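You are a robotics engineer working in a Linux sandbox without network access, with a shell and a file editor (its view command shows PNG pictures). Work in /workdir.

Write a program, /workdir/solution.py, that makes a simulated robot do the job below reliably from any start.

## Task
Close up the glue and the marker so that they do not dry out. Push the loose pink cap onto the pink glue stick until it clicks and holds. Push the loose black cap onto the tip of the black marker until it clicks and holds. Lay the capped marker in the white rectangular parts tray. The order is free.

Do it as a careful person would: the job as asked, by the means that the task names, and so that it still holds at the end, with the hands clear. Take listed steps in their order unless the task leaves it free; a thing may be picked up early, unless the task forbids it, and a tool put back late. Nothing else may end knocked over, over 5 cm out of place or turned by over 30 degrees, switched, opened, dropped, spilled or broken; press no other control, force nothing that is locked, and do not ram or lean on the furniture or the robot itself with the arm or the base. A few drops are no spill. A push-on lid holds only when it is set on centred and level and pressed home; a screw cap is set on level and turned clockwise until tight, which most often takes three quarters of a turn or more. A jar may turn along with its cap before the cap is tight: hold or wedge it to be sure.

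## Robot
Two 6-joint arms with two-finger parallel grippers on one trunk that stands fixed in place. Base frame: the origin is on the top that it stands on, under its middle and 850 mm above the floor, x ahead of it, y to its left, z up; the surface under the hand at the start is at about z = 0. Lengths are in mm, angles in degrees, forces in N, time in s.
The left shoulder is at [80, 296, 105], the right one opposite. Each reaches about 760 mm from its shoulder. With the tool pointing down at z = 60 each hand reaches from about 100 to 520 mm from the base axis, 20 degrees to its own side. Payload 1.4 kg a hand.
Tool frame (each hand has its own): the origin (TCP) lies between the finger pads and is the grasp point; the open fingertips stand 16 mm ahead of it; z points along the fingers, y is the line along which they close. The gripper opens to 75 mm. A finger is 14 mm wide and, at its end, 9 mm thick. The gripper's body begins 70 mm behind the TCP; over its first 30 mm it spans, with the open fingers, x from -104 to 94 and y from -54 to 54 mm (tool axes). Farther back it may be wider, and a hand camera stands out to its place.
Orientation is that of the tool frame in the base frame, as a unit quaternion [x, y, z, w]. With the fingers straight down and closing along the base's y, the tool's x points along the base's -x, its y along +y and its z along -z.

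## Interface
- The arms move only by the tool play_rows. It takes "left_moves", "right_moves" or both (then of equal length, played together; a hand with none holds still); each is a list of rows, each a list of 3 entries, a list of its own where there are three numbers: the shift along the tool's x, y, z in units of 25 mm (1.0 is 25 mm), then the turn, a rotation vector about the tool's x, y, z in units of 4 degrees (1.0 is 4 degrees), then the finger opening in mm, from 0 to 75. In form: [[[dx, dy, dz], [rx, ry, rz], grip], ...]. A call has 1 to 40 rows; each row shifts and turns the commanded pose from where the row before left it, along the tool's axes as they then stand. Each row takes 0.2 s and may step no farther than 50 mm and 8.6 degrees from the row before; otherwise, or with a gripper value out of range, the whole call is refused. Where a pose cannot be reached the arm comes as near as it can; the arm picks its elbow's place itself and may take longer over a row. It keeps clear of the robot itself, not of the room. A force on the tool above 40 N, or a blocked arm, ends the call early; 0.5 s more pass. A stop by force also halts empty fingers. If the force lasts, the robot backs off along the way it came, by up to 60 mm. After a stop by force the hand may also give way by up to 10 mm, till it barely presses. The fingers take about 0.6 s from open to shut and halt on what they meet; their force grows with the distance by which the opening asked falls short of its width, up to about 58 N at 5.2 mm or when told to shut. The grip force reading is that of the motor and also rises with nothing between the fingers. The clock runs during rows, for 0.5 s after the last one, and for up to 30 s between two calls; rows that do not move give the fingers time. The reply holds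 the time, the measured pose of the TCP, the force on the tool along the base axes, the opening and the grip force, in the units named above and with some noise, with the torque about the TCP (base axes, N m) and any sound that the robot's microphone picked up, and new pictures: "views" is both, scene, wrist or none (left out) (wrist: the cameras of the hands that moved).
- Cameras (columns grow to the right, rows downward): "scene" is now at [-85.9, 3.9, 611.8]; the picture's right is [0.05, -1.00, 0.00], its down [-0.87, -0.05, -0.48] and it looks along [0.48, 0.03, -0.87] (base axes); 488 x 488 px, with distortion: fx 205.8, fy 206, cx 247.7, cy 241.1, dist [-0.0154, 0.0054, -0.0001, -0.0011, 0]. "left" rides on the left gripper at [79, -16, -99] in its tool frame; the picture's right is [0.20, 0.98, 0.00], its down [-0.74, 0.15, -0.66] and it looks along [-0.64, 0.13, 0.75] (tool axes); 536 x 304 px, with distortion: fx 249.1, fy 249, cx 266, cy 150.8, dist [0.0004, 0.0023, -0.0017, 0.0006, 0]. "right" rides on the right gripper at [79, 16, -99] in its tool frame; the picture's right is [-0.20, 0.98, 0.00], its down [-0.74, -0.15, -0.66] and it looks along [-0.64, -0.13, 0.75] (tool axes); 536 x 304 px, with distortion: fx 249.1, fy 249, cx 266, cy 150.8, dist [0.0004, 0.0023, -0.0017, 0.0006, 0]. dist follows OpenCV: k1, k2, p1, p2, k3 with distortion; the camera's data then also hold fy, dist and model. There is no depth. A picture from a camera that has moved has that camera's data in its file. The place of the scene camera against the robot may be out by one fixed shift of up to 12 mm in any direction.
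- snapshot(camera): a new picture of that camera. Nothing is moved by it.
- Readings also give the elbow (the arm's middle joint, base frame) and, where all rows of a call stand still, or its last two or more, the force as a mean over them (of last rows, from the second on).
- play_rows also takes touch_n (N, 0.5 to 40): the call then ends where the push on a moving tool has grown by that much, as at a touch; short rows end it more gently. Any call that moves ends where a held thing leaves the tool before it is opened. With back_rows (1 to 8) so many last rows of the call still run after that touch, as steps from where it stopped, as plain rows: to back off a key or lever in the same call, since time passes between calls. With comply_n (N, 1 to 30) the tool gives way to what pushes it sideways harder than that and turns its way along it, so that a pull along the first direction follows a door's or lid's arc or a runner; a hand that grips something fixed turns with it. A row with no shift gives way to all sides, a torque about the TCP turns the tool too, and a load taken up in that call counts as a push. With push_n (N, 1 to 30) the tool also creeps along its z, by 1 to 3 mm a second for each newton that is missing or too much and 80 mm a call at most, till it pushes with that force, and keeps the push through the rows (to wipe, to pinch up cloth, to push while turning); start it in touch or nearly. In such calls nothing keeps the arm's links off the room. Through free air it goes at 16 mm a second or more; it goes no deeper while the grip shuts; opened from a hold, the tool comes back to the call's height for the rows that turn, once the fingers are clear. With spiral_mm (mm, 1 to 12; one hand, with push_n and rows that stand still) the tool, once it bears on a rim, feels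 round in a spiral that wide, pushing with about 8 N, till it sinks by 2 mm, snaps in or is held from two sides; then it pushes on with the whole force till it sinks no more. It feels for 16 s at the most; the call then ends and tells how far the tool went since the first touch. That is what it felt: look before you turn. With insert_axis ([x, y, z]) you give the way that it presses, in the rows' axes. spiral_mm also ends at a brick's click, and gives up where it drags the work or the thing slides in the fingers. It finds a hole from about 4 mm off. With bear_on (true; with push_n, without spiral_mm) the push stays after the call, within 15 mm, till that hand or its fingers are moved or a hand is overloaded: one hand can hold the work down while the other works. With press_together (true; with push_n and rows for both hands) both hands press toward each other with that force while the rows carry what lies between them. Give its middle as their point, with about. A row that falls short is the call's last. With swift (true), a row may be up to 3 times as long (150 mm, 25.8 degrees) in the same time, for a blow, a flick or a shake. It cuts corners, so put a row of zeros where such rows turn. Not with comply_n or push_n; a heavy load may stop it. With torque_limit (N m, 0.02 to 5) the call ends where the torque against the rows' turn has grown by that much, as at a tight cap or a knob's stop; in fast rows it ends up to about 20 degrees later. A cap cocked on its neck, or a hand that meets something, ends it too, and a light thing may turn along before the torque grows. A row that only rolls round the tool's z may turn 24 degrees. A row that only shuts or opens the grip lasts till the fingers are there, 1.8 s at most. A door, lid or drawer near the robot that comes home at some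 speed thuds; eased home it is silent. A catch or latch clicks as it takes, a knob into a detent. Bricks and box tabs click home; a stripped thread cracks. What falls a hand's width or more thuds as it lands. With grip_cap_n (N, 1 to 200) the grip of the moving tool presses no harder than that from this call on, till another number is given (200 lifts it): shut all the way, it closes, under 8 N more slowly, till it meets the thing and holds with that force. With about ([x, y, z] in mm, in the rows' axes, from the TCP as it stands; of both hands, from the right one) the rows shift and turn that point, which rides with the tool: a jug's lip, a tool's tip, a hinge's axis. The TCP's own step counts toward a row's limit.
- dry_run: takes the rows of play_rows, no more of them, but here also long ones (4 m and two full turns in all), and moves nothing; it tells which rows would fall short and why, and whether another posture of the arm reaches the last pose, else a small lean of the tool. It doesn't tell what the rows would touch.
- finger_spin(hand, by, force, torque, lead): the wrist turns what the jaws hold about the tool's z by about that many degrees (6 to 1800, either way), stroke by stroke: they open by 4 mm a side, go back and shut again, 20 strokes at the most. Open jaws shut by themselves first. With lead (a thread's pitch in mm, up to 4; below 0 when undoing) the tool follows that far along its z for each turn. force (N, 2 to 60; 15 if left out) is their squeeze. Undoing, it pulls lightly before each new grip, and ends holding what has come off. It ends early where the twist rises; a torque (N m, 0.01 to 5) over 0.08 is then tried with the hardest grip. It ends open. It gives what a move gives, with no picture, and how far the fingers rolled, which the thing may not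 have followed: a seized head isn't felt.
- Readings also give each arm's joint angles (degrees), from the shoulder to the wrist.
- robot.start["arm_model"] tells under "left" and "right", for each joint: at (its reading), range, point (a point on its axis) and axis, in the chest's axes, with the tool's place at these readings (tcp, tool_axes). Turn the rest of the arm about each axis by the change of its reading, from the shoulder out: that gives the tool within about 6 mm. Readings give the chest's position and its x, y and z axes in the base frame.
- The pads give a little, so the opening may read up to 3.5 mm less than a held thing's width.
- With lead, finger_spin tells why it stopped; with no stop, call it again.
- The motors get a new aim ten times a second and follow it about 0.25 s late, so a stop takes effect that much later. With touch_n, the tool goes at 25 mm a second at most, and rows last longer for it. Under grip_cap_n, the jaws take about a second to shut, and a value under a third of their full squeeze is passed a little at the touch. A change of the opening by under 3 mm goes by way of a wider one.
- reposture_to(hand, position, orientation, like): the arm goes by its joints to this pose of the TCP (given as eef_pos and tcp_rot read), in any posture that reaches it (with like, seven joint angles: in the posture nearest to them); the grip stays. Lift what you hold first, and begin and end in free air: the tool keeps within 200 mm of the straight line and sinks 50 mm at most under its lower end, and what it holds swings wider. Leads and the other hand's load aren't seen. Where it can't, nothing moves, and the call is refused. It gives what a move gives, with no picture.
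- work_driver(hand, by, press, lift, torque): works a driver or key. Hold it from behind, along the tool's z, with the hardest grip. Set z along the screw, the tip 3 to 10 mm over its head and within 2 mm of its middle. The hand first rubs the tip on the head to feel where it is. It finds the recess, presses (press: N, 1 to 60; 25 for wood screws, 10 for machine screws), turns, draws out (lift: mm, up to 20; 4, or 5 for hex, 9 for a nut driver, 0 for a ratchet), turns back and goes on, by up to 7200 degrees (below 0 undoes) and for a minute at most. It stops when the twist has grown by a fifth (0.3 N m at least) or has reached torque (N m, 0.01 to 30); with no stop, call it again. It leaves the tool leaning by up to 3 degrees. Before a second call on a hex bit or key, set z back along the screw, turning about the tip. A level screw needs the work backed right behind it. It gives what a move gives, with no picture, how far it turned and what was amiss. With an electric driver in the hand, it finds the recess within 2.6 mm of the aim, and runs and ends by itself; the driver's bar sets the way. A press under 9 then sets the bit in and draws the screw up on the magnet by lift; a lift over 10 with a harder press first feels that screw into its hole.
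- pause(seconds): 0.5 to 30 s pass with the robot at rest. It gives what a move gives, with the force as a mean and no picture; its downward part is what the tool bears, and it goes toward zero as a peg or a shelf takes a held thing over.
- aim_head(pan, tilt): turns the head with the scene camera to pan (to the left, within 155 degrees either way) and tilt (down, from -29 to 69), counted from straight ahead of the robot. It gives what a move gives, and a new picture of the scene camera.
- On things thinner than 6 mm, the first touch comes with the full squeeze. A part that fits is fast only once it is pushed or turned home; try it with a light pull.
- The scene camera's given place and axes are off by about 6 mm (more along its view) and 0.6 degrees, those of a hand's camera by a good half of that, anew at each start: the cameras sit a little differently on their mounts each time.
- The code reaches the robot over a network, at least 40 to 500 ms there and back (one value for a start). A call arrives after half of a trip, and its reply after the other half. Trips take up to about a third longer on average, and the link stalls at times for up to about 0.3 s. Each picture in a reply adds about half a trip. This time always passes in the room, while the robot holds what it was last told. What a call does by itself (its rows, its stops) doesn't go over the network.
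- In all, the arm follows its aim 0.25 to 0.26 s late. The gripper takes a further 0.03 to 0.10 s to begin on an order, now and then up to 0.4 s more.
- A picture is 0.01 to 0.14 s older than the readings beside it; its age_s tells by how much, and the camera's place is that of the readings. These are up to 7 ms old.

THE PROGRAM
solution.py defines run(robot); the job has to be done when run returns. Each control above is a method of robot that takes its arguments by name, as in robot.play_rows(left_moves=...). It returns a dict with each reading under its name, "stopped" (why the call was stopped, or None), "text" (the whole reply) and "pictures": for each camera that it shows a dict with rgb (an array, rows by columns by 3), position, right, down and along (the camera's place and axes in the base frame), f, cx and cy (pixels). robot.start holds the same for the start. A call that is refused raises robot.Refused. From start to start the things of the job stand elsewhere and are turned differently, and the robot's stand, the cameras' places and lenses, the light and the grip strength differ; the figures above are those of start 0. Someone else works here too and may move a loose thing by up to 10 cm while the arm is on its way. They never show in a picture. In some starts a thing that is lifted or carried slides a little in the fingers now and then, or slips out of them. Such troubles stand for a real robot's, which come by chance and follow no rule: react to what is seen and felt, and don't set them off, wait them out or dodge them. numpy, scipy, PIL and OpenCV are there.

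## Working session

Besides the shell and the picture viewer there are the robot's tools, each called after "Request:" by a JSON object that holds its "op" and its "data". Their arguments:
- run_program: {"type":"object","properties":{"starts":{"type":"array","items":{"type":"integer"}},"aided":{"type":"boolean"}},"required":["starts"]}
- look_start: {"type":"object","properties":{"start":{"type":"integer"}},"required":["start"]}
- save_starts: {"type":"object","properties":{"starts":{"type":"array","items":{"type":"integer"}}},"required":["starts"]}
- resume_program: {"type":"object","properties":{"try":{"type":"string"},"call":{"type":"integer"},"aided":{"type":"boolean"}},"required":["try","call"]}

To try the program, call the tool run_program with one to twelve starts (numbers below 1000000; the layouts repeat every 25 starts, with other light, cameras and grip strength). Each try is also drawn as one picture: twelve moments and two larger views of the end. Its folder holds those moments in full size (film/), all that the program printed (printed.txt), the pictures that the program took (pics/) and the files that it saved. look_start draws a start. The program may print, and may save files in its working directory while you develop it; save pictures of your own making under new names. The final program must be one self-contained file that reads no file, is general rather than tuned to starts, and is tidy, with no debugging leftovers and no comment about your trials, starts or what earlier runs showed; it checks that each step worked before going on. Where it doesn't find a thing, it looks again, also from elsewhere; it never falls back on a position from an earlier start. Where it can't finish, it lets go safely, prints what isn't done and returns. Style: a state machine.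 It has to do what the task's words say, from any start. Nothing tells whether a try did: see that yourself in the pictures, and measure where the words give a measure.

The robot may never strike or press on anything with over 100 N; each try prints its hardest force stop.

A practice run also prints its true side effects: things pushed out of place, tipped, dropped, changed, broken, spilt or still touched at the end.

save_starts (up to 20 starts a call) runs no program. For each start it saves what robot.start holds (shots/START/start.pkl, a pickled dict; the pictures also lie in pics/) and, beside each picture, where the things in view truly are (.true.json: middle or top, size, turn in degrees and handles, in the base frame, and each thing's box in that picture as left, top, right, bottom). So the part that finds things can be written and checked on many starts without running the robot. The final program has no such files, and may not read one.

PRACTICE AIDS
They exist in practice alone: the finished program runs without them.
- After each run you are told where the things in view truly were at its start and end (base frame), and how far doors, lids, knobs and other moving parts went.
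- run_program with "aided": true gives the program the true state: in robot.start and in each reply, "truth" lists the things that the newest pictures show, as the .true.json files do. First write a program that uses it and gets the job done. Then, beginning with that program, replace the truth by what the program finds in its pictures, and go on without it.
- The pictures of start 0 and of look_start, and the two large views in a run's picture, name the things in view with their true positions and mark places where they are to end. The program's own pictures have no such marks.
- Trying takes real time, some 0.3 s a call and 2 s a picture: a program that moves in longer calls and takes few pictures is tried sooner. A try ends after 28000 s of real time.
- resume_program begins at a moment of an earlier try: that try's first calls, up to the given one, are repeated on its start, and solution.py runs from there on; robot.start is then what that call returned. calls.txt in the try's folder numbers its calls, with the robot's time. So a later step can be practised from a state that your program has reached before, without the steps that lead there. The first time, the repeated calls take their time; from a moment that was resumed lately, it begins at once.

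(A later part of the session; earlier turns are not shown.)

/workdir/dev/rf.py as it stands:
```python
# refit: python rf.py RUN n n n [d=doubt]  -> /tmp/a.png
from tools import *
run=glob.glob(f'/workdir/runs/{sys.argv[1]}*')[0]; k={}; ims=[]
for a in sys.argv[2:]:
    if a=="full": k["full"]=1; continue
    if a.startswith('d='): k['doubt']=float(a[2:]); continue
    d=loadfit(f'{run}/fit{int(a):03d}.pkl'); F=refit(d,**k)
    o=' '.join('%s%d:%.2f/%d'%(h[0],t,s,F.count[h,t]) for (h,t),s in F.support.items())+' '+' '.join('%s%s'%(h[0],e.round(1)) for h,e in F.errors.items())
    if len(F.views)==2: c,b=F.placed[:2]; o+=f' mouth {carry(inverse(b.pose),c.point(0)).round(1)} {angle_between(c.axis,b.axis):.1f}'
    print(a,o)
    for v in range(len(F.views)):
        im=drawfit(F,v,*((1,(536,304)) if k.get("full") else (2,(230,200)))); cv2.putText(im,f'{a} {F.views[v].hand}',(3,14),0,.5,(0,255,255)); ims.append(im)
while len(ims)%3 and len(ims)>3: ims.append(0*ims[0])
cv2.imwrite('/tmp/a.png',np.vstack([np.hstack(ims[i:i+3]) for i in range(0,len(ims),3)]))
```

Request:
{"op": "run_program", "data": {"starts": [39,40,41,43,44,46,47,48,49,50,51,37], "aided": true}}

```text
start 39: the program ran to its end; ended at 296 s after 197 calls; force stops 0; side effects: none; picture: runs/028_start39/film.png
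truly, at the start (base frame, mm): glue stick middle [217.0, -98.0, 44.0], turned 171.0 degrees; marker middle [290.0, 79.0, 8.0], turned 0.0 degrees; piece tray top [570.0, 72.0, 6.0], turned -49.0 degrees; coffee spoon middle [445.0, 293.0, 93.0], turned -111.0 degrees; lid stopper middle [438.0, 348.0, 132.0], turned to 0.0 degrees (shut 0.0, open 80.0); cup lid middle [457.0, 340.0, 120.0], turned -100.0 degrees; cup middle [452.0, 332.0, 76.0], turned -100.0 degrees; stepped puzzle piece middle [411.0, -212.0, 3.0], turned -174.0 degrees; cup lid middle [451.0, 444.0, 120.0], turned 141.0 degrees; lid stopper middle [555.0, 329.0, 132.0], turned to 0.0 degrees (shut 0.0, open 80.0); cup middle [446.0, 452.0, 76.0], turned 141.0 degrees; cup lid middle [570.0, 343.0, 120.0], turned -54.0 degrees; lid stopper middle [460.0, 463.0, 132.0], turned to 0.0 degrees (shut 0.0, open 80.0); suction tool middle [525.0, -408.0, 60.0], turned -152.0 degrees; coffee spoon middle [416.0, 477.0, 93.0], turned 128.0 degrees; cup pallet middle [510.0, 394.0, 26.0], turned -90.0 degrees
truly, at the end (base frame, mm): glue stick middle [218.0, -97.0, 44.0], turned 170.0 degrees; marker middle [555.0, 62.0, 14.0], turned 16.0 degrees; piece tray top [568.0, 72.0, 6.0], turned -49.0 degrees; cup pallet middle [250.0, -405.0, 25.0], turned -90.0 degrees; lid stopper middle [438.0, 348.0, 132.0], turned to 0.0 degrees (shut 0.0, open 80.0); coffee spoon middle [445.0, 293.0, 93.0], turned -111.0 degrees; cup lid middle [457.0, 340.0, 120.0], turned -100.0 degrees; glue cap middle [218.0, -97.0, 85.0], turned -27.0 degrees; cup middle [452.0, 332.0, 76.0], turned -100.0 degrees; cup lid middle [451.0, 444.0, 120.0], turned 141.0 degrees; lid stopper middle [460.0, 463.0, 132.0], turned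 to 0.0 degrees (shut 0.0, open 80.0); cup middle [446.0, 452.0, 76.0], turned 141.0 degrees; stepped puzzle piece middle [411.0, -212.0, 3.0], turned -174.0 degrees; puzzle tile middle [435.0, -159.0, 3.0], turned -84.0 degrees; L-shaped puzzle piece middle [399.0, -114.0, 3.0], turned -172.0 degrees; suction tool middle [525.0, -408.0, 60.0], turned -152.0 degrees
truly, parts that move: lid stopper turns from 0 (shut) to 80 (open) degrees: 0 at the start, 0 to 0 on the way, 0 at the end; lid stopper turns from 0 (shut) to 80 (open) degrees: 0 at the start, 0 to 0 on the way, 0 at the end; lid stopper turns from 0 (shut) to 80 (open) degrees: 0 at the start, 0 to 0 on the way, 0 at the end; lid stopper turns from 0 (shut) to 80 (open) degrees: 0 at the start, 0 to 0 on the way, 0 at the end
events [] | end DONE t295

start 40: the program ran to its end; ended at 439 s after 294 calls; force stops 0; side effects: none; picture: runs/028_start40/film.png
truly, at the start (base frame, mm): glue stick middle [348.0, -103.0, 44.0], turned -15.0 degrees; marker middle [290.0, 129.0, 8.0], turned 0.0 degrees; piece tray top [517.0, 140.0, 4.0], turned 30.0 degrees; coffee spoon middle [445.0, 343.0, 93.0], turned -111.0 degrees; marker cap middle [320.0, 191.0, 18.0], turned -90.0 degrees; suction tool middle [525.0, -358.0, 60.0], turned -152.0 degrees; cup lid middle [457.0, 390.0, 120.0], turned -100.0 degrees; lid stopper middle [438.0, 398.0, 132.0], turned to 0.0 degrees (shut 0.0, open 80.0); stepped puzzle piece middle [411.0, -162.0, 3.0], turned -174.0 degrees; cup middle [452.0, 382.0, 76.0], turned -100.0 degrees; cup pallet middle [250.0, -355.0, 25.0], turned -90.0 degrees; puzzle tray middle [517.0, 140.0, 6.0], turned 30.0 degrees; lid stopper middle [555.0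, 379.0, 132.0], turned to 0.0 degrees (shut 0.0, open 80.0); puzzle tile middle [435.0, -109.0, 3.0], turned -84.0 degrees; glue cap middle [270.0, -140.0, 19.0], turned -90.0 degrees; cup lid middle [570.0, 393.0, 120.0], turned -54.0 degrees
truly, at the end (base frame, mm): glue stick middle [349.0, -102.0, 44.0], turned -15.0 degrees; marker middle [522.0, 144.0, 14.0], turned 151.0 degrees; piece tray top [517.0, 140.0, 4.0], turned 31.0 degrees; cup pallet middle [250.0, -355.0, 25.0], turned -90.0 degrees; lid stopper middle [438.0, 398.0, 132.0], turned to 0.0 degrees (shut 0.0, open 80.0); coffee spoon middle [445.0, 343.0, 93.0], turned -111.0 degrees; cup lid middle [457.0, 390.0, 120.0], turned -100.0 degrees; cup middle [452.0, 382.0, 76.0], turned -100.0 degrees; glue cap middle [349.0, -102.0, 85.0], turned -41.0 degrees; cup lid middle [451.0, 494.0, 120.0], turned 141.0 degrees; lid stopper middle [460.0, 513.0, 132.0], turned to 0.0 degrees (shut 0.0, open 80.0); stepped puzzle piece middle [411.0, -162.0, 3.0], turned -174.0 degrees; suction tool middle [525.0, -358.0, 60.0], turned -152.0 degrees; lid stopper middle [555.0, 379.0, 132.0], turned to 0.0 degrees (shut 0.0, open 80.0); cup pallet middle [510.0, 444.0, 26.0], turned -90.0 degrees; cup lid middle [570.0, 393.0, 120.0], turned -54.0 degrees
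truly, parts that move: lid stopper turns from 0 (shut) to 80 (open) degrees: 0 at the start, 0 to 0 on the way, 0 at the end; lid stopper turns from 0 (shut) to 80 (open) degrees: 0 at the start, 0 to 0 on the way, 0 at the end; lid stopper turns from 0 (shut) to 80 (open) degrees: 0 at the start, 0 to 0 on the way, 0 at the end; lid stopper turns from 0 (shut) to 80 (open) degrees: 0 at the start, 0 to 0 on the way, 0 at the end
events [] | PRESS: a move ended early (stopped in row 5 ( | end DONE t438

start 41: the program ran to its end; ended at 267 s after 175 calls; force stops 0; side effects: none; picture: runs/028_start41/film.png
truly, at the start (base frame, mm): glue stick middle [167.0, -6.0, 44.0], turned 172.0 degrees; marker middle [290.0, 179.0, 8.0], turned 0.0 degrees; piece tray top [501.0, 246.0, 4.0], turned 61.0 degrees; coffee spoon middle [445.0, 393.0, 93.0], turned -111.0 degrees; suction tool middle [525.0, -308.0, 60.0], turned -152.0 degrees; marker cap middle [320.0, 241.0, 18.0], turned -90.0 degrees; cup lid middle [457.0, 440.0, 120.0], turned -100.0 degrees; lid stopper middle [438.0, 448.0, 132.0], turned to 0.0 degrees (shut 0.0, open 80.0); cup middle [452.0, 432.0, 76.0], turned -100.0 degrees; puzzle tray middle [501.0, 246.0, 6.0], turned 61.0 degrees; cup pallet middle [250.0, -305.0, 25.0], turned -90.0 degrees; lid stopper middle [555.0, 429.0, 132.0], turned to 0.0 degrees (shut 0.0, open 80.0); cup lid middle [570.0, 443.0, 120.0], turned -54.0 degrees; stepped puzzle piece middle [411.0, -112.0, 3.0], turned -174.0 degrees; cup pallet middle [510.0, 494.0, 26.0], turned -90.0 degrees; cup lid middle [451.0, 544.0, 120.0], turned 141.0 degrees
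truly, at the end (base frame, mm): glue stick middle [167.0, -5.0, 44.0], turned 172.0 degrees; marker middle [505.0, 255.0, 12.0], turned 123.0 degrees; piece tray top [501.0, 246.0, 4.0], turned 61.0 degrees; cup pallet middle [250.0, -305.0, 25.0], turned -90.0 degrees; coffee spoon middle [445.0, 393.0, 93.0], turned -111.0 degrees; lid stopper middle [438.0, 448.0, 132.0], turned to 0.0 degrees (shut 0.0, open 80.0); cup lid middle [457.0, 440.0, 120.0], turned -100.0 degrees; cup middle [452.0, 432.0, 76.0], turned -100.0 degrees; marker cap middle [460.0, 228.0, 11.0], turned -58.0 degrees; cup lid middle [451.0, 544.0, 120.0], turned 141.0 degrees; suction tool middle [525.0, -308.0, 60.0], turned -152.0 degrees; puzzle tray middle [501.0, 246.0, 6.0], turned 61.0 degrees; stepped puzzle piece middle [411.0, -112.0, 3.0], turned -174.0 degrees; glue cap middle [167.0, -5.0, 85.0], turned -63.0 degrees; lid stopper middle [555.0, 429.0, 132.0], turned to 0.0 degrees (shut 0.0, open 80.0); cup pallet middle [510.0, 494.0, 26.0], turned -90.0 degrees
truly, parts that move: lid stopper turns from 0 (shut) to 80 (open) degrees: 0 at the start, 0 to 0 on the way, 0 at the end; lid stopper turns from 0 (shut) to 80 (open) degrees: 0 at the start, 0 to 0 on the way, 0 at the end; lid stopper turns from 0 (shut) to 80 (open) degrees: 0 at the start, 0 to 0 on the way, 0 at the end; lid stopper turns from 0 (shut) to 80 (open) degrees: 0 at the start, 0 to 0 on the way, 0 at the end
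events [] | end DONE t266

start 43: the program ran to its end; ended at 261 s after 174 calls; force stops 0; side effects: none; picture: runs/028_start43/film.png
truly, at the start (base frame, mm): glue stick middle [202.0, -58.0, 44.0], turned -109.0 degrees; marker middle [290.0, 129.0, 8.0], turned 0.0 degrees; piece tray top [557.0, 170.0, 6.0], turned 81.0 degrees; coffee spoon middle [445.0, 343.0, 93.0], turned -111.0 degrees; marker cap middle [320.0, 191.0, 18.0], turned -90.0 degrees; suction tool middle [525.0, -358.0, 60.0], turned -152.0 degrees; cup lid middle [457.0, 390.0, 120.0], turned -100.0 degrees; stepped puzzle piece middle [411.0, -162.0, 3.0], turned -174.0 degrees; lid stopper middle [438.0, 398.0, 132.0], turned to 0.0 degrees (shut 0.0, open 80.0); cup pallet middle [250.0, -355.0, 25.0], turned -90.0 degrees; cup middle [452.0, 382.0, 76.0], turned -100.0 degrees; puzzle tray middle [557.0, 170.0, 8.0], turned 81.0 degrees; glue cap middle [270.0, -140.0, 19.0], turned -90.0 degrees; puzzle tile middle [435.0, -109.0, 3.0], turned -84.0 degrees; lid stopper middle [555.0, 379.0, 132.0], turned to 0.0 degrees (shut 0.0, open 80.0); coffee spoon middle [596.0, 352.0, 93.0], turned -67.0 degrees
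truly, at the end (base frame, mm): glue stick middle [203.0, -57.0, 44.0], turned -109.0 degrees; marker middle [560.0, 181.0, 12.0], turned 143.0 degrees; piece tray top [554.0, 172.0, 4.0], turned 81.0 degrees; cup pallet middle [250.0, -355.0, 25.0], turned -90.0 degrees; lid stopper middle [438.0, 398.0, 132.0], turned to 0.0 degrees (shut 0.0, open 80.0); coffee spoon middle [445.0, 343.0, 93.0], turned -111.0 degrees; cup lid middle [457.0, 390.0, 120.0], turned -100.0 degrees; cup middle [452.0, 382.0, 76.0], turned -100.0 degrees; cup lid middle [451.0, 494.0, 120.0], turned 141.0 degrees; glue cap middle [203.0, -57.0, 85.0], turned -48.0 degrees; lid stopper middle [460.0, 513.0, 132.0], turned to 0.0 degrees (shut 0.0, open 80.0); stepped puzzle piece middle [411.0, -162.0, 3.0], turned -174.0 degrees; suction tool middle [525.0, -358.0, 60.0], turned -152.0 degrees; lid stopper middle [555.0, 379.0, 132.0], turned to 0.0 degrees (shut 0.0, open 80.0); cup pallet middle [510.0, 444.0, 26.0], turned -90.0 degrees; cup lid middle [570.0, 393.0, 120.0], turned -54.0 degrees
truly, parts that move: lid stopper turns from 0 (shut) to 80 (open) degrees: 0 at the start, 0 to 0 on the way, 0 at the end; lid stopper turns from 0 (shut) to 80 (open) degrees: 0 at the start, 0 to 0 on the way, 0 at the end; lid stopper turns from 0 (shut) to 80 (open) degrees: 0 at the start, 0 to 0 on the way, 0 at the end; lid stopper turns from 0 (shut) to 80 (open) degrees: 0 at the start, 0 to 0 on the way, 0 at the end
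events [] | end DONE t261

start 44: the program ran to its end; ended at 396 s after 217 calls; force stops 0; side effects: none; picture: runs/028_start44/film.png
truly, at the start (base frame, mm): glue stick middle [309.0, -183.0, 44.0], turned 3.0 degrees; marker middle [290.0, 129.0, 8.0], turned 0.0 degrees; piece tray top [407.0, 51.0, 6.0], turned -138.0 degrees; coffee spoon middle [445.0, 343.0, 93.0], turned -111.0 degrees; marker cap middle [320.0, 191.0, 18.0], turned -90.0 degrees; suction tool middle [525.0, -358.0, 60.0], turned -152.0 degrees; cup lid middle [457.0, 390.0, 120.0], turned -100.0 degrees; stepped puzzle piece middle [411.0, -162.0, 3.0], turned -174.0 degrees; lid stopper middle [438.0, 398.0, 132.0], turned to 0.0 degrees (shut 0.0, open 80.0); cup middle [452.0, 382.0, 76.0], turned -100.0 degrees; cup pallet middle [250.0, -355.0, 25.0], turned -90.0 degrees; puzzle tray middle [407.0, 51.0, 8.0], turned -138.0 degrees; lid stopper middle [555.0, 379.0, 132.0], turned to 0.0 degrees (shut 0.0, open 80.0); puzzle tile middle [435.0, -109.0, 3.0], turned -84.0 degrees; glue cap middle [270.0, -140.0, 19.0], turned -90.0 degrees; coffee spoon middle [596.0, 352.0, 93.0], turned -67.0 degrees
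truly, at the end (base frame, mm): glue stick middle [311.0, -183.0, 44.0], turned 3.0 degrees; marker middle [406.0, 43.0, 14.0], turned -16.0 degrees; piece tray top [407.0, 51.0, 6.0], turned -138.0 degrees; cup pallet middle [250.0, -355.0, 25.0], turned -90.0 degrees; glue cap middle [311.0, -183.0, 85.0], turned -55.0 degrees; coffee spoon middle [445.0, 343.0, 93.0], turned -111.0 degrees; lid stopper middle [438.0, 398.0, 132.0], turned to 0.0 degrees (shut 0.0, open 80.0); cup lid middle [457.0, 390.0, 120.0], turned -100.0 degrees; cup middle [452.0, 382.0, 76.0], turned -100.0 degrees; cup lid middle [451.0, 494.0, 120.0], turned 141.0 degrees; lid stopper middle [460.0, 513.0, 132.0], turned to 0.0 degrees (shut 0.0, open 80.0); stepped puzzle piece middle [411.0, -162.0, 3.0], turned -174.0 degrees; suction tool middle [525.0, -358.0, 60.0], turned -152.0 degrees; lid stopper middle [555.0, 379.0, 132.0], turned to 0.0 degrees (shut 0.0, open 80.0); cup pallet middle [510.0, 444.0, 26.0], turned -90.0 degrees; marker cap middle [423.0, 93.0, 16.0], turned 163.0 degrees
truly, parts that move: lid stopper turns from 0 (shut) to 80 (open) degrees: 0 at the start, 0 to 0 on the way, 0 at the end; lid stopper turns from 0 (shut) to 80 (open) degrees: 0 at the start, 0 to 0 on the way, 0 at the end; lid stopper turns from 0 (shut) to 80 (open) degrees: 0 at the start, 0 to 0 on the way, 0 at the end; lid stopper turns from 0 (shut) to 80 (open) degrees: 0 at the start, 0 to 0 on the way, 0 at the end
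events [] | end DONE t395

start 46: the program ran to its end; ended at 526 s after 274 calls; force stops 0; side effects: none; picture: runs/028_start46/film.png
truly, at the start (base frame, mm): glue stick middle [238.0, 4.0, 44.0], turned -104.0 degrees; marker middle [290.0, 129.0, 8.0], turned 0.0 degrees; piece tray top [488.0, 0.0, 4.0], turned 98.0 degrees; coffee spoon middle [445.0, 343.0, 93.0], turned -111.0 degrees; marker cap middle [320.0, 191.0, 18.0], turned -90.0 degrees; suction tool middle [525.0, -358.0, 60.0], turned -152.0 degrees; cup lid middle [457.0, 390.0, 120.0], turned -100.0 degrees; stepped puzzle piece middle [411.0, -162.0, 3.0], turned -174.0 degrees; lid stopper middle [438.0, 398.0, 132.0], turned to 0.0 degrees (shut 0.0, open 80.0); cup pallet middle [250.0, -355.0, 25.0], turned -90.0 degrees; cup middle [452.0, 382.0, 76.0], turned -100.0 degrees; puzzle tile middle [435.0, -109.0, 3.0], turned -84.0 degrees; lid stopper middle [555.0, 379.0, 132.0], turned to 0.0 degrees (shut 0.0, open 80.0); glue cap middle [270.0, -140.0, 19.0], turned -90.0 degrees; coffee spoon middle [596.0, 352.0, 93.0], turned -67.0 degrees; cup lid middle [570.0, 393.0, 120.0], turned -54.0 degrees
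truly, at the end (base frame, mm): glue stick middle [238.0, 4.0, 44.0], turned -104.0 degrees; marker middle [486.0, -4.0, 12.0], turned -19.0 degrees; piece tray top [488.0, 0.0, 4.0], turned 98.0 degrees; cup pallet middle [250.0, -355.0, 25.0], turned -90.0 degrees; lid stopper middle [438.0, 398.0, 132.0], turned to 0.0 degrees (shut 0.0, open 80.0); coffee spoon middle [445.0, 343.0, 93.0], turned -111.0 degrees; cup lid middle [457.0, 390.0, 120.0], turned -100.0 degrees; cup middle [452.0, 382.0, 76.0], turned -100.0 degrees; cup lid middle [451.0, 494.0, 120.0], turned 141.0 degrees; lid stopper middle [460.0, 513.0, 132.0], turned to 0.0 degrees (shut 0.0, open 80.0); stepped puzzle piece middle [411.0, -162.0, 3.0], turned -174.0 degrees; suction tool middle [525.0, -358.0, 60.0], turned -152.0 degrees; glue cap middle [238.0, 4.0, 85.0], turned 17.0 degrees; lid stopper middle [555.0, 379.0, 132.0], turned to 0.0 degrees (shut 0.0, open 80.0); cup pallet middle [510.0, 444.0, 26.0], turned -90.0 degrees; cup lid middle [570.0, 393.0, 120.0], turned -54.0 degrees
truly, parts that move: lid stopper turns from 0 (shut) to 80 (open) degrees: 0 at the start, 0 to 0 on the way, 0 at the end; lid stopper turns from 0 (shut) to 80 (open) degrees: 0 at the start, 0 to 0 on the way, 0 at the end; lid stopper turns from 0 (shut) to 80 (open) degrees: 0 at the start, 0 to 0 on the way, 0 at the end; lid stopper turns from 0 (shut) to 80 (open) degrees: 0 at the start, 0 to 0 on the way, 0 at the end
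events [] | PICK: the marker is not where it was expected | SLIDE_ON: the hands are in each other's way | end DONE t525

start 47: the program ran to its end; ended at 451 s after 239 calls; force stops 0; side effects: none; picture: runs/028_start47/film.png
truly, at the start (base frame, mm): glue stick middle [188.0, -102.0, 44.0], turned -154.0 degrees; marker middle [290.0, 129.0, 8.0], turned 0.0 degrees; piece tray top [572.0, 156.0, 6.0], turned -17.0 degrees; coffee spoon middle [445.0, 343.0, 93.0], turned -111.0 degrees; marker cap middle [320.0, 191.0, 18.0], turned -90.0 degrees; suction tool middle [525.0, -358.0, 60.0], turned -152.0 degrees; stepped puzzle piece middle [411.0, -162.0, 3.0], turned -174.0 degrees; cup lid middle [457.0, 390.0, 120.0], turned -100.0 degrees; lid stopper middle [438.0, 398.0, 132.0], turned to 0.0 degrees (shut 0.0, open 80.0); cup pallet middle [250.0, -355.0, 25.0], turned -90.0 degrees; cup middle [452.0, 382.0, 76.0], turned -100.0 degrees; puzzle tile middle [435.0, -109.0, 3.0], turned -84.0 degrees; glue cap middle [270.0, -140.0, 19.0], turned -90.0 degrees; lid stopper middle [555.0, 379.0, 132.0], turned to 0.0 degrees (shut 0.0, open 80.0); puzzle tray middle [572.0, 156.0, 8.0], turned -17.0 degrees; cup lid middle [570.0, 393.0, 120.0], turned -54.0 degrees
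truly, at the end (base frame, mm): glue stick middle [188.0, -101.0, 44.0], turned -154.0 degrees; marker middle [579.0, 152.0, 14.0], turned 32.0 degrees; piece tray top [572.0, 155.0, 6.0], turned -17.0 degrees; cup pallet middle [250.0, -355.0, 25.0], turned -90.0 degrees; coffee spoon middle [445.0, 343.0, 93.0], turned -111.0 degrees; lid stopper middle [438.0, 398.0, 132.0], turned to 0.0 degrees (shut 0.0, open 80.0); glue cap middle [188.0, -101.0, 85.0], turned -120.0 degrees; cup lid middle [457.0, 390.0, 120.0], turned -100.0 degrees; cup middle [452.0, 382.0, 76.0], turned -100.0 degrees; cup lid middle [451.0, 494.0, 120.0], turned 141.0 degrees; lid stopper middle [460.0, 513.0, 132.0], turned to 0.0 degrees (shut 0.0, open 80.0); stepped puzzle piece middle [411.0, -162.0, 3.0], turned -174.0 degrees; suction tool middle [525.0, -358.0, 60.0], turned -152.0 degrees; lid stopper middle [555.0, 379.0, 132.0], turned to 0.0 degrees (shut 0.0, open 80.0); cup pallet middle [510.0, 444.0, 26.0], turned -90.0 degrees; cup lid middle [570.0, 393.0, 120.0], turned -54.0 degrees
truly, parts that move: lid stopper turns from 0 (shut) to 80 (open) degrees: 0 at the start, 0 to 0 on the way, 0 at the end; lid stopper turns from 0 (shut) to 80 (open) degrees: 0 at the start, 0 to 0 on the way, 0 at the end; lid stopper turns from 0 (shut) to 80 (open) degrees: 0 at the start, 0 to 0 on the way, 0 at the end; lid stopper turns from 0 (shut) to 80 (open) degrees: 0 at the start, 0 to 0 on the way, 0 at the end
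events [] | PICK: a move ended early (stopped in row 17 ( | RECOVER: the marker is not in the left hand | end DONE t449

start 48: the program ran to its end; ended at 483 s after 238 calls; force stops 0; side effects: none; picture: runs/028_start48/film.png
truly, at the start (base frame, mm): glue stick middle [340.0, -129.0, 44.0], turned -68.0 degrees; marker middle [290.0, 129.0, 8.0], turned 0.0 degrees; piece tray top [546.0, 95.0, 6.0], turned -76.0 degrees; coffee spoon middle [445.0, 343.0, 93.0], turned -111.0 degrees; marker cap middle [320.0, 191.0, 18.0], turned -90.0 degrees; suction tool middle [525.0, -358.0, 60.0], turned -152.0 degrees; cup lid middle [457.0, 390.0, 120.0], turned -100.0 degrees; lid stopper middle [438.0, 398.0, 132.0], turned to 0.0 degrees (shut 0.0, open 80.0); stepped puzzle piece middle [411.0, -162.0, 3.0], turned -174.0 degrees; cup middle [452.0, 382.0, 76.0], turned -100.0 degrees; cup pallet middle [250.0, -355.0, 25.0], turned -90.0 degrees; lid stopper middle [555.0, 379.0, 132.0], turned to 0.0 degrees (shut 0.0, open 80.0); glue cap middle [270.0, -140.0, 19.0], turned -90.0 degrees; puzzle tile middle [435.0, -109.0, 3.0], turned -84.0 degrees; puzzle tray middle [546.0, 95.0, 8.0], turned -76.0 degrees; coffee spoon middle [596.0, 352.0, 93.0], turned -67.0 degrees
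truly, at the end (base frame, mm): glue stick middle [341.0, -128.0, 44.0], turned -68.0 degrees; marker middle [531.0, 92.0, 13.0], turned -18.0 degrees; piece tray top [545.0, 96.0, 6.0], turned -76.0 degrees; cup pallet middle [250.0, -355.0, 25.0], turned -90.0 degrees; coffee spoon middle [445.0, 343.0, 93.0], turned -111.0 degrees; lid stopper middle [438.0, 398.0, 132.0], turned to 0.0 degrees (shut 0.0, open 80.0); cup lid middle [457.0, 390.0, 120.0], turned -100.0 degrees; glue cap middle [341.0, -128.0, 85.0], turned -35.0 degrees; cup middle [452.0, 382.0, 76.0], turned -100.0 degrees; cup lid middle [451.0, 494.0, 120.0], turned 141.0 degrees; lid stopper middle [460.0, 513.0, 132.0], turned to 0.0 degrees (shut 0.0, open 80.0); stepped puzzle piece middle [411.0, -162.0, 3.0], turned -174.0 degrees; suction tool middle [525.0, -358.0, 60.0], turned -152.0 degrees; lid stopper middle [555.0, 379.0, 132.0], turned to 0.0 degrees (shut 0.0, open 80.0); cup pallet middle [510.0, 444.0, 26.0], turned -90.0 degrees; cup lid middle [570.0, 393.0, 120.0], turned -54.0 degrees
truly, parts that move: lid stopper turns from 0 (shut) to 80 (open) degrees: 0 at the start, 0 to 0 on the way, 0 at the end; lid stopper turns from 0 (shut) to 80 (open) degrees: 0 at the start, 0 to 0 on the way, 0 at the end; lid stopper turns from 0 (shut) to 80 (open) degrees: 0 at the start, 0 to 0 on the way, 0 at the end; lid stopper turns from 0 (shut) to 80 (open) degrees: 0 at the start, 0 to 0 on the way, 0 at the end
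events [] | MEET: the black cap is not seen from both sid | end DONE t482

start 49: the program ran to its end; ended at 364 s after 229 calls; force stops 0; side effects: none; picture: runs/028_start49/film.png
truly, at the start (base frame, mm): glue stick middle [187.0, 53.0, 44.0], turned 140.0 degrees; marker middle [290.0, 129.0, 8.0], turned 0.0 degrees; piece tray top [572.0, 108.0, 6.0], turned -31.0 degrees; coffee spoon middle [445.0, 343.0, 93.0], turned -111.0 degrees; marker cap middle [320.0, 191.0, 18.0], turned -90.0 degrees; suction tool middle [525.0, -358.0, 60.0], turned -152.0 degrees; cup lid middle [457.0, 390.0, 120.0], turned -100.0 degrees; lid stopper middle [438.0, 398.0, 132.0], turned to 0.0 degrees (shut 0.0, open 80.0); stepped puzzle piece middle [411.0, -162.0, 3.0], turned -174.0 degrees; cup middle [452.0, 382.0, 76.0], turned -100.0 degrees; cup pallet middle [250.0, -355.0, 25.0], turned -90.0 degrees; lid stopper middle [555.0, 379.0, 132.0], turned to 0.0 degrees (shut 0.0, open 80.0); puzzle tile middle [435.0, -109.0, 3.0], turned -84.0 degrees; glue cap middle [270.0, -140.0, 19.0], turned -90.0 degrees; coffee spoon middle [596.0, 352.0, 93.0], turned -67.0 degrees; cup lid middle [570.0, 393.0, 120.0], turned -54.0 degrees
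truly, at the end (base frame, mm): glue stick middle [187.0, 53.0, 44.0], turned 140.0 degrees; marker middle [568.0, 103.0, 14.0], turned 26.0 degrees; piece tray top [572.0, 108.0, 6.0], turned -31.0 degrees; cup pallet middle [250.0, -355.0, 25.0], turned -90.0 degrees; lid stopper middle [438.0, 398.0, 132.0], turned to 0.0 degrees (shut 0.0, open 80.0); coffee spoon middle [445.0, 343.0, 93.0], turned -111.0 degrees; cup lid middle [457.0, 390.0, 120.0], turned -100.0 degrees; cup middle [452.0, 382.0, 76.0], turned -100.0 degrees; cup lid middle [451.0, 494.0, 120.0], turned 141.0 degrees; glue cap middle [187.0, 53.0, 85.0], turned -30.0 degrees; lid stopper middle [460.0, 513.0, 132.0], turned to 0.0 degrees (shut 0.0, open 80.0); stepped puzzle piece middle [411.0, -162.0, 3.0], turned -174.0 degrees; suction tool middle [525.0, -358.0, 60.0], turned -152.0 degrees; lid stopper middle [555.0, 379.0, 132.0], turned to 0.0 degrees (shut 0.0, open 80.0); cup pallet middle [510.0, 444.0, 26.0], turned -90.0 degrees; puzzle tile middle [435.0, -109.0, 3.0], turned -84.0 degrees
truly, parts that move: lid stopper turns from 0 (shut) to 80 (open) degrees: 0 at the start, 0 to 0 on the way, 0 at the end; lid stopper turns from 0 (shut) to 80 (open) degrees: 0 at the start, 0 to 0 on the way, 0 at the end; lid stopper turns from 0 (shut) to 80 (open) degrees: 0 at the start, 0 to 0 on the way, 0 at the end; lid stopper turns from 0 (shut) to 80 (open) degrees: 0 at the start, 0 to 0 on the way, 0 at the end
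events [] | end DONE t363

start 50: the program ran to its end; ended at 326 s after 187 calls; force stops 0; side effects: none; picture: runs/028_start50/film.png
truly, at the start (base frame, mm): glue stick middle [336.0, 17.0, 44.0], turned -61.0 degrees; marker middle [290.0, 129.0, 8.0], turned 0.0 degrees; piece tray top [470.0, 57.0, 6.0], turned 178.0 degrees; coffee spoon middle [445.0, 343.0, 93.0], turned -111.0 degrees; marker cap middle [320.0, 191.0, 18.0], turned -90.0 degrees; suction tool middle [525.0, -358.0, 60.0], turned -152.0 degrees; cup lid middle [457.0, 390.0, 120.0], turned -100.0 degrees; stepped puzzle piece middle [411.0, -162.0, 3.0], turned -174.0 degrees; lid stopper middle [438.0, 398.0, 132.0], turned to 0.0 degrees (shut 0.0, open 80.0); cup pallet middle [250.0, -355.0, 25.0], turned -90.0 degrees; cup middle [452.0, 382.0, 76.0], turned -100.0 degrees; puzzle tray middle [470.0, 57.0, 8.0], turned 178.0 degrees; puzzle tile middle [435.0, -109.0, 3.0], turned -84.0 degrees; glue cap middle [270.0, -140.0, 19.0], turned -90.0 degrees; lid stopper middle [555.0, 379.0, 132.0], turned to 0.0 degrees (shut 0.0, open 80.0); cup lid middle [570.0, 393.0, 120.0], turned -54.0 degrees
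truly, at the end (base frame, mm): glue stick middle [336.0, 15.0, 44.0], turned -62.0 degrees; marker middle [481.0, 47.0, 14.0], turned 114.0 degrees; piece tray top [470.0, 56.0, 6.0], turned 178.0 degrees; cup pallet middle [250.0, -355.0, 25.0], turned -90.0 degrees; coffee spoon middle [445.0, 343.0, 93.0], turned -111.0 degrees; lid stopper middle [438.0, 398.0, 132.0], turned to 0.0 degrees (shut 0.0, open 80.0); cup lid middle [457.0, 390.0, 120.0], turned -100.0 degrees; cup middle [452.0, 382.0, 76.0], turned -100.0 degrees; coffee spoon middle [416.0, 527.0, 93.0], turned 128.0 degrees; cup lid middle [451.0, 494.0, 120.0], turned 141.0 degrees; lid stopper middle [460.0, 513.0, 132.0], turned to 0.0 degrees (shut 0.0, open 80.0); cup middle [446.0, 502.0, 76.0], turned 141.0 degrees; stepped puzzle piece middle [411.0, -162.0, 3.0], turned -174.0 degrees; suction tool middle [525.0, -358.0, 60.0], turned -152.0 degrees; lid stopper middle [555.0, 379.0, 132.0], turned to 0.0 degrees (shut 0.0, open 80.0); glue cap middle [336.0, 15.0, 85.0], turned 10.0 degrees
truly, parts that move: lid stopper turns from 0 (shut) to 80 (open) degrees: 0 at the start, 0 to 0 on the way, 0 at the end; lid stopper turns from 0 (shut) to 80 (open) degrees: 0 at the start, 0 to 0 on the way, 0 at the end; lid stopper turns from 0 (shut) to 80 (open) degrees: 0 at the start, 0 to 0 on the way, 0 at the end; lid stopper turns from 0 (shut) to 80 (open) degrees: 0 at the start, 0 to 0 on the way, 0 at the end
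events [] | PICK: the marker is not where it was expected | end DONE t325

start 51: the program ran to its end; ended at 423 s after 187 calls; force stops 0; side effects: none; picture: runs/028_start51/film.png
truly, at the start (base frame, mm): glue stick middle [197.0, 53.0, 44.0], turned -48.0 degrees; marker middle [290.0, 179.0, 8.0], turned 0.0 degrees; piece tray top [538.0, 108.0, 4.0], turned 159.0 degrees; coffee spoon middle [445.0, 393.0, 93.0], turned -111.0 degrees; suction tool middle [525.0, -308.0, 60.0], turned -152.0 degrees; marker cap middle [320.0, 241.0, 18.0], turned -90.0 degrees; cup lid middle [457.0, 440.0, 120.0], turned -100.0 degrees; lid stopper middle [438.0, 448.0, 132.0], turned to 0.0 degrees (shut 0.0, open 80.0); cup middle [452.0, 432.0, 76.0], turned -100.0 degrees; cup pallet middle [250.0, -305.0, 25.0], turned -90.0 degrees; lid stopper middle [555.0, 429.0, 132.0], turned to 0.0 degrees (shut 0.0, open 80.0); cup lid middle [570.0, 443.0, 120.0], turned -54.0 degrees; stepped puzzle piece middle [411.0, -112.0, 3.0], turned -174.0 degrees; coffee spoon middle [596.0, 402.0, 93.0], turned -67.0 degrees; cup middle [573.0, 434.0, 76.0], turned -54.0 degrees; cup pallet middle [510.0, 494.0, 26.0], turned -90.0 degrees
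truly, at the end (base frame, mm): glue stick middle [197.0, 54.0, 44.0], turned -48.0 degrees; marker middle [543.0, 113.0, 12.0], turned 93.0 degrees; piece tray top [537.0, 108.0, 4.0], turned 158.0 degrees; glue cap middle [197.0, 54.0, 85.0], turned -70.0 degrees; cup pallet middle [250.0, -305.0, 25.0], turned -90.0 degrees; stepped puzzle piece middle [411.0, -112.0, 3.0], turned -174.0 degrees; L-shaped puzzle piece middle [399.0, -14.0, 3.0], turned -172.0 degrees; puzzle tile middle [435.0, -59.0, 3.0], turned -84.0 degrees; marker cap middle [491.0, 110.0, 11.0], turned -87.0 degrees; coffee spoon middle [445.0, 393.0, 93.0], turned -111.0 degrees; suction tool middle [525.0, -308.0, 60.0], turned -152.0 degrees; puzzle tray middle [537.0, 108.0, 6.0], turned 158.0 degrees; lid stopper middle [438.0, 448.0, 132.0], turned to 0.0 degrees (shut 0.0, open 80.0); cup lid middle [457.0, 440.0, 120.0], turned -100.0 degrees; cup middle [452.0, 432.0, 76.0], turned -100.0 degrees; puzzle bar middle [588.0, -96.0, 3.0], turned -176.0 degrees
truly, parts that move: lid stopper turns from 0 (shut) to 80 (open) degrees: 0 at the start, 0 to 0 on the way, 0 at the end; lid stopper turns from 0 (shut) to 80 (open) degrees: 0 at the start, 0 to 0 on the way, 0 at the end; lid stopper turns from 0 (shut) to 80 (open) degrees: 0 at the start, 0 to 0 on the way, 0 at the end; lid stopper turns from 0 (shut) to 80 (open) degrees: 0 at the start, 0 to 0 on the way, 0 at the end
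events [] | SLIDE_ON: the hands are in each other's way | end DONE t405

start 37: the program ran to its end; ended at 366 s after 225 calls; force stops 0; side effects: none; picture: runs/028_start37/film.png
truly, at the start (base frame, mm): glue stick middle [315.0, -115.0, 44.0], turned 44.0 degrees; marker middle [290.0, 129.0, 8.0], turned 0.0 degrees; piece tray top [506.0, 93.0, 4.0], turned 123.0 degrees; coffee spoon middle [445.0, 343.0, 93.0], turned -111.0 degrees; marker cap middle [320.0, 191.0, 18.0], turned -90.0 degrees; suction tool middle [525.0, -358.0, 60.0], turned -152.0 degrees; cup lid middle [457.0, 390.0, 120.0], turned -100.0 degrees; lid stopper middle [438.0, 398.0, 132.0], turned to 0.0 degrees (shut 0.0, open 80.0); stepped puzzle piece middle [411.0, -162.0, 3.0], turned -174.0 degrees; cup middle [452.0, 382.0, 76.0], turned -100.0 degrees; cup pallet middle [250.0, -355.0, 25.0], turned -90.0 degrees; puzzle tray middle [506.0, 93.0, 6.0], turned 123.0 degrees; lid stopper middle [555.0, 379.0, 132.0], turned to 0.0 degrees (shut 0.0, open 80.0); puzzle tile middle [435.0, -109.0, 3.0], turned -84.0 degrees; glue cap middle [270.0, -140.0, 19.0], turned -90.0 degrees; coffee spoon middle [596.0, 352.0, 93.0], turned -67.0 degrees
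truly, at the end (base frame, mm): glue stick middle [316.0, -114.0, 44.0], turned 44.0 degrees; marker middle [509.0, 88.0, 12.0], turned 4.0 degrees; piece tray top [506.0, 93.0, 4.0], turned 122.0 degrees; cup pallet middle [250.0, -355.0, 25.0], turned -90.0 degrees; lid stopper middle [438.0, 398.0, 132.0], turned to 0.0 degrees (shut 0.0, open 80.0); coffee spoon middle [445.0, 343.0, 93.0], turned -111.0 degrees; cup lid middle [457.0, 390.0, 120.0], turned -100.0 degrees; glue cap middle [316.0, -114.0, 85.0], turned -98.0 degrees; cup middle [452.0, 382.0, 76.0], turned -100.0 degrees; cup lid middle [451.0, 494.0, 120.0], turned 141.0 degrees; lid stopper middle [460.0, 513.0, 132.0], turned to 0.0 degrees (shut 0.0, open 80.0); stepped puzzle piece middle [411.0, -162.0, 3.0], turned -174.0 degrees; suction tool middle [525.0, -358.0, 60.0], turned -152.0 degrees; lid stopper middle [555.0, 379.0, 132.0], turned to 0.0 degrees (shut 0.0, open 80.0); cup pallet middle [510.0, 444.0, 26.0], turned -90.0 degrees; puzzle tile middle [435.0, -109.0, 3.0], turned -84.0 degrees
truly, parts that move: lid stopper turns from 0 (shut) to 80 (open) degrees: 0 at the start, 0 to 0 on the way, 0 at the end; lid stopper turns from 0 (shut) to 80 (open) degrees: 0 at the start, 0 to 0 on the way, 0 at the end; lid stopper turns from 0 (shut) to 80 (open) degrees: 0 at the start, 0 to 0 on the way, 0 at the end; lid stopper turns from 0 (shut) to 80 (open) degrees: 0 at the start, 0 to 0 on the way, 0 at the end
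events [] | end DONE t365
```

```bash
cd /workdir/dev; cp -r ../src ../bak/src_028; for s in 40 46 48 51 44; do echo "== $s"; python tr.py 028 $s | grep -v "^PREPARE" | cut -c1-330; done; grep -h spare ../runs/028*/trace.txt | tr '\n' ' '
```

```text
== 40
 | events []
PICK #13 | plan 1.0 bc r s30
PICK #19
MEET | plan 0.46 [([305.,-12.,96.]),([225.,-19.,172.])] [28,108] #21 SLIDE_ON #36 PRESS | ! 123.1 row 5 (left hand): the arm was blocked (arm near the other arm); the com | !! a move ended early (row 5 (left hand): the arm was blocked (arm near the othe RECOVER | ! 124.5 [pop] <s>
MEET | plan 0.43 [([253.,104.,87.]),([306.,32.,154.])] [29,109] #38 SLIDE_ON #43 PRESS | ! 203.5 [snap] #44
LAY | plan 0.9 [511. 138. 29.] | spare 6.5 #50 | plan 1.0 pc r s26
PICK #54
MEET | plan 1.0 [([305.,-3.,144.]),([353.,-98.,161.])] [29] #55 SLIDE_ON #157 PRESS | ! 422.8 [snap] #168 RECOVER <s CG0.85(362,-95) CM0.74(532,151 ax-0.5,-0.9)> | end DONE t438
== 46
 | events []
PICK | !! mk is not where it was expected #6 RECOVER <s mk0.50(308,54 ax-0.0,1.0)> <s> <s> <s> <l bc1.12(313,191)> <r> | plan 0.08 mk l s103 | plan 1.0 bc r s29 | plan -1.56 mk r s67 | plan 1.0 bc l s30 | anyhow 0.78 mk l s114 | anyhow 0.42 mk r s-72
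PICK #10
SET_DOWN | plan 0.93 [313. 79. 28.] tilt 83.0 s114 RECOVER <s bc0.99(337,185) mk0.71(351,68 ax-1.0,0.1)> | plan 0.93 mk l s94 | plan 1.0 bc r s30
PICK #14 | plan 1.0 bc r s30
PICK #18
MEET | plan 0.79 [([336.,136.,86.]),([233.,122.,141.])] [29,94] #22 SLIDE_ON #30 PRESS | ! 308.3 [snap] #31
LAY | plan 0.91 [496. 9. 26.] | spare 10.1 #34 | plan 1.0 pc r s26
PICK #39
MEET | plan 1.0 [([202.,89.,140.]),([251.,-3.,162.])] [30] #41 SLIDE_ON | !! the hands are in each others way #44 RECOVER <s CM0.76(501,-3 ax0.4,0.9)>
MEET | plan 0.99 [([128.,35.,141.]),([239.,-4.,163.])] [29] #47 SLIDE_ON #56 PRESS | ! 507.3 [snap] #57 RECOVER <s CG0.92(255,-4)> | end DONE t525
== 48
 | events []
PICK #3 | plan 1.0 bc r s29
PICK #8
MEET | plan 0.86 [([378.,21.,82.]),([274.,-20.,119.])] [32,93] | !! bc is not seen from both sides #17 RECOVER <s>
MEET | plan 0.88 [([290.,90.,87.]),([192.,86.,152.])] [36,94] #23 SLIDE_ON #42 PRESS | ! 297.1 [snap] #43
LAY | plan 0.93 [540. 95. 26.] | spare -0.6 #52 | plan 1.0 pc r s26
PICK #56
MEET | plan 1.0 [([ 234.,-115.,141.]),([ 335.,-147.,162.])] [30] #57 SLIDE_ON #68 PRESS | ! 467.3 [snap] #69 RECOVER <s CG0.84(341,-141) CM0.74(531,86 ax0.3,1.0)> | end DONE t482
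== 51
 | events []
PICK #3 | plan 0.94 bc r s39
PICK #7
MEET | plan 0.44 [([319.,-59.,87.]),([218.,-36.,117.])] [41,101] #9 SLIDE_ON | !! the hands are in each others way #10 RECOVER <s>
MEET | plan 0.48 [([301.,103.,106.]),([200.,117.,146.])] [38,102] #12 SLIDE_ON #17 PRESS | ! 194.4 [snap] #18
LAY | plan 0.89 [535. 120. 24.] | spare 9.1 #26 | plan 1.0 pc r s27
PICK #30
MEET | plan 1.0 [([112.,124.,144.]),([203.,62.,162.])] [28] #31 SLIDE_ON #36 PRESS | ! 335.6 [snap] #37 RECOVER <s CG0.86(211,66) CM0.58(555,127 ax-1.0,-0.1)> <s> <s> <s> <l> <r> | end DONE t405
== 44
 | events []
PICK #3 | plan 1.0 bc r s30
PICK #10
MEET | plan 0.78 [([357.,-8.,88.]),([268.,-57.,140.])] [31,93] #14 SLIDE_ON #28 PRESS | ! 208.4 [snap] #29
LAY | plan 0.88 [412. 62. 28.] | spare 8.4 #32 | plan 0.78 pc r s36
PICK #36
MEET | plan 1.0 [([300.,-81.,136.]),([ 312.,-183.,161.])] [39] #61 SLIDE_ON #67 PRESS | ! 378.6 [snap] #68 RECOVER <s CG0.91(321,-183) CM0.82(417,48 ax0.4,0.9)> | end DONE t395
  spare 8.0   spare -1.1   spare 6.5   spare 6.0   spare 5.0   spare 8.4   spare 10.1   spare 7.8   spare -0.6   spare 6.3   spare -0.1   spare 9.1 
```

```bash
cd /workdir/dev; python tr.py 028 40 19 36 v | cut -c1-1500;  python tr.py 028 40 54 80 v | cut -c1-900; python tr.py 028 48 8 42 v | cut -c1-1800; python tr.py 028 46 39 47 v | cut -c1-700; python tr.py 028 51 7 12 v | cut -c1-500; python rf.py 028_start48 full 9 11 17
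```

```text
 | #19 r0:97/29
MEET | plan 0.46 [([305.,-12.,96.]),([225.,-19.,172.])] [28,108] | #20 l1:70/83 r0:1.00/30 r1:69/51 l0:00/0 | M[165.7 6.6 5.2] | #21 l1:72/86 r0:1.00/30 r1:79/68 l0:1.00/16 | M[143.2 3.5 1.8] SLIDE_ON | #22 l1:69/83 r0:1.00/30 r1:80/71 l0:1.00/23 | M[129.7 0.5 1.1] | #23 l1:72/83 r0:1.00/30 r1:80/74 l0:88/23 | M[122.4 0.8 0.6] c120.4/1.2 c118.8/0.8 c117.2/0.6 c115.3/0.9 c113.6/1.8 c110.8/0.5 | #24 l1:70/62 r0:1.00/30 r1:92/70 l0:77/24 | M[111.4 0.6 1.9] c109.3/1.3 c109.4/0.5 c108.9/0.5 c108.7/1.2 c106.6/0.2 c103.2/0.5 c101.4/0.5 | #25 l1:65/44 r0:1.00/31 r1:92/80 l0:73/24 | #26 l0:29/24 | #27 l0:26/30 | #28 l0:24/28 | #29 l0:39/48 | #30 l0:38/47 | #31 l0:39/47 | #32 l0:47/63 | #33 l0:25/48 | #34 l0:39/62 | #35 l1:52/64 r0:1.00/30 r1:31/39 l0:71/22 | M[101.5 0.4 1.6] c98.9/0.1 c97.1/0.4 | #36 l1:69/46 r0:1.00/31 r1:88/71 l0:76/25 | M[96.9 0.2 0.9] PRESS | pressFalse | pressFalse | ! 123.1 row 5 (left hand): the arm was blocked (arm near the other arm); the com | !! a move ended early (row 5 (left hand): the arm was blocked (arm near the othe RECOVER | ! 124.5 [pop] <s>
MEET | plan 0.43 [([253.,104.,87.]),([306.,32.,154.])] [29,109]
 | #54 r0:1.00/43
MEET | plan 1.0 [([305.,-3.,144.]),([353.,-98.,161.])] [29] | #55 r0:88/38 l1:83/145 r1:82/49 l0:90/35 | M[133.3 10.5 3. ] SLIDE_ON | #56 r0:70/30 l1:76/132 r1:88/104 l0:90/35 | M[103.6 2.3 1.9] | #57 r0:84/38 l1:80/139 r1:91/106 l0:1.00/40 | M[93.7 1.6 2. ] | #58 r0:84/37 l1:82/137 r1:94/114 l0:97/37 | M[92.9 0.6 1.3] c91.1/0.7 | #59 r0:73/32 l1:77/122 r1:88/104 l0:92/35 | M[90.9 1.3 1.8] c88.9/0.4 c89.1/2.3 c88.6/0.9 c88.2/0.9 c87.5/1.5 | #60 r0:84/36 l1:82/129 r1:88/98 l0:1.00/39 | M[89.7 1.5 2.3] | #61 r0:81/34 l1:82/130 r1:88/105 l0:85/33 | M[90.8 1.1 1.8] | #62 r0:77/33 l1:80/127 r1:86/102 l0:87/34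 | M[90.9 1. 1.1] c89.9/0.5 c89.2/0.9 c89.3/0.9 c88.6/0.4 c88.7/0.3 c88.9/0.4 c89.3/1.7 c88.7/1.0 | #63 r0:68/39 l1:82/127 r1:90/99 l0:1.00/38 | M[89.7 0.8 1.8] | #64 r0:71/37 l1:82/129 r1:86/101 l0:1.00/39 | M[89.9 3.9 0.7] | #65 r0:65/32 l1:80/136 r1:92/109 l0:1.00/40 | #66 r0:08/4 | #6
 | #8 r0:1.00/31
MEET | plan 0.86 [([378.,21.,82.]),([274.,-20.,119.])] [32,93] | #9 l1:89/114 r0:1.00/31 r1:22/19 l0:00/0 | #10 l1:89/114 r0:1.00/31 r1:22/19 l0:00/0 | M[148.9 23.1 14. ] | #11 l1:90/75 r0:1.00/20 r1:26/25 l0:06/2 | #12 l1:90/75 r0:1.00/20 r1:26/25 l0:06/2 | M[76.5 29.6 23.3] | #13 l1:89/115 r0:1.00/12 r1:31/39 l0:00/0 | #14 l1:89/115 r0:1.00/12 r1:31/39 l0:00/0 | M[77.3 24.1 22.2] | #15 l1:90/116 r0:1.00/12 r1:28/36 l0:00/0 | #16 l1:90/116 r0:1.00/12 r1:28/36 l0:00/0 | M[78.3 21.8 23.9] | #17 l1:88/114 r0:1.00/31 r1:90/45 l0:00/0 | M[150.5 32.5 6.8] | !! bc is not seen from both sides RECOVER <s>
MEET | plan 0.88 [([290.,90.,87.]),([192.,86.,152.])] [36,94] | #18 l1:91/116 r0:97/30 r1:42/48 l0:00/0 | #19 l1:91/116 r0:97/30 r1:42/48 l0:00/0 | M[139.7 24.2 8.7] | #20 l1:90/114 r0:97/30 r1:49/49 l0:03/1 | #21 l1:90/114 r0:97/30 r1:49/49 l0:03/1 | M[114. 10.8 4.3] | #22 l1:89/113 r0:97/30 r1:87/39 l0:00/0 | M[159.8 9.3 8.3] | #23 l1:90/114 r0:87/27 r1:83/71 l0:1.00/27 | M[122.9 6.8 2.4] SLIDE_ON | #24 l1:91/115 r0:87/27 r1:88/76 l0:1.00/23 | M[131.9 0.4 1. ] | #25 l1:91/116 r0:97/30 r1:82/73 l0:1.00/27 | M[124.1 0.8 1.6] c124.2/2.0 c122.1/0.5 c119.5/1.5 c117.1/0.5 c114.8/1.2 c112.6/1.0 | #26 l1:88/96 r0:78/25 r1:76/61 l0:92/24 | M[112.5 1. 0.3] c110.1/0.9 c109.1/1.3 c108.4/0.7 c107.9/1.2 c107.6/1.3 c107.3/1.2 | #27 l1:95/84 r0:90/28 r1:81/52 l0:1.00/32 | M[108.3 0.9 0.4] c108.6/0.9 | #28 l1:94/83 r0:90/28 r1:77/49 l0:97/31 | M[108.3 0.7 0.5] c107.9/0.5 | #29 l1:93/84 r0:90/28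 r1:78/50 l0:1.00/26 | M[108. 0.5 0.7] c106.9/0.4 | #30 l1:93/82 r0:97/30 r1:77/55 l0:1.00/26 | M[106.4 0.5 0.8] c104.8/0.7 | #31 l1:92/79 r0:90/28 r1:84/66 l0:96/24 | M[105. 0.3 0.8] c102.4/0.9 c100.0/0.5 c98.3/0.8 c97.0/0.9 | #32 l1:97/71 r0:44/15 r1:93/68 l0:78/18 | #33 r0:33/10 | #34 r0:30/8 | #35 r0:81/29 | #36 r0:86/30 | #37 r0:70/28 | #38 r0:65/26 | #39 r0:51/21 | #40 r0:55/21 | #41 r0:68/27 | #42 l1:97/70 r0:80/28 r1:95/69 l0:96/25 | M[93. 0.1 1.7] PRESS | pressFalse | pressFalse | ! 297.1 [snap] | pressTrue | pressTrue
 | #39 r0:98/49
MEET | plan 1.0 [([202.,89.,140.]),([251.,-3.,162.])] [30] | #40 r0:66/33 l1:88/128 r1:79/11 l0:1.00/47 | M[137.6 13.6 4.6] | #41 r0:79/38 l1:86/124 r1:78/76 l0:74/34 | M[111.8 1.5 3. ] SLIDE_ON | #42 r0:75/36 l1:88/127 r1:81/80 l0:62/28 | #43 r0:75/36 l1:87/126 r1:82/81 l0:64/29 | M[101. 2. 3.9] | #44 r0:98/48 l1:92/135 r1:90/94 l0:1.00/44 | M[94.8 1.6 3.3] | !! the hands are in each others way RECOVER <s CM0.76(501,-3 ax0.4,0.9)>
MEET | plan 0.99 [([128.,35.,141.]),([239.,-4.,163.])] [29] | #45 r0:94/45 l1:90/164 r1:51/37 l0:95/40 | #46 r0:94/45 l1:90/164 r1:51/37 l0:95/40 | M[133.4 10.3 6.3] | #47 r0:92/44 l1:87/159 r1:77/64 l0:98/43 | M[112.9 2.9 5.1] SLIDE_ON
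 | #7 r0:94/30
MEET | plan 0.44 [([319.,-59.,87.]),([218.,-36.,117.])] [41,101] | #8 l1:90/111 r0:97/31 r1:98/52 l0:00/0 | M[156.2 7.1 3.6] | #9 l1:92/114 r0:97/31 r1:90/64 l0:1.00/21 | M[138.4 10.2 1.1] SLIDE_ON | #10 l1:91/112 r0:97/31 r1:92/76 l0:96/24 | M[129.9 1.2 0.3] | !! the hands are in each others way RECOVER <s>
MEET | plan 0.48 [([301.,103.,106.]),([200.,117.,146.])] [38,102] | #11 l1:88/107 r0:97/31 r1:90/53 l0:00/0 | M[155.9 10.6 2.9] | #12 l1:87/106 r0:1.00/31 r1:95/74 l0:1.00/20 | M[140.3 6.9 0.2] SLIDE_ON
9 l1:0.89/114 r0:1.00/31 r1:0.22/19 l0:0.00/0 l[-4.3  4.4  7.  -1.9  7.1 -0.6] r[ 4.3 -4.4 -7.   1.  -5.7 -0.1] mouth [-21.5   8.5 148.9] 14.0
11 l1:0.90/75 r0:1.00/20 r1:0.26/25 l0:0.06/2 l[-26.2 -21.2   9.  -23.1  -5.4  19.3] r[ 26.2  21.2  -9.   23.8   5.4 -18.1] mouth [29.5 -1.1 76.5] 23.3
17 l1:0.88/114 r0:1.00/31 r1:0.90/45 l0:0.00/0 l[  7.8  -0.8 -16.3   0.9  -4.8  -1.2] r[-7.8  0.8 16.3  0.3  2.1  1.6] mouth [ 21.3 -24.5 150.5] 6.8
```

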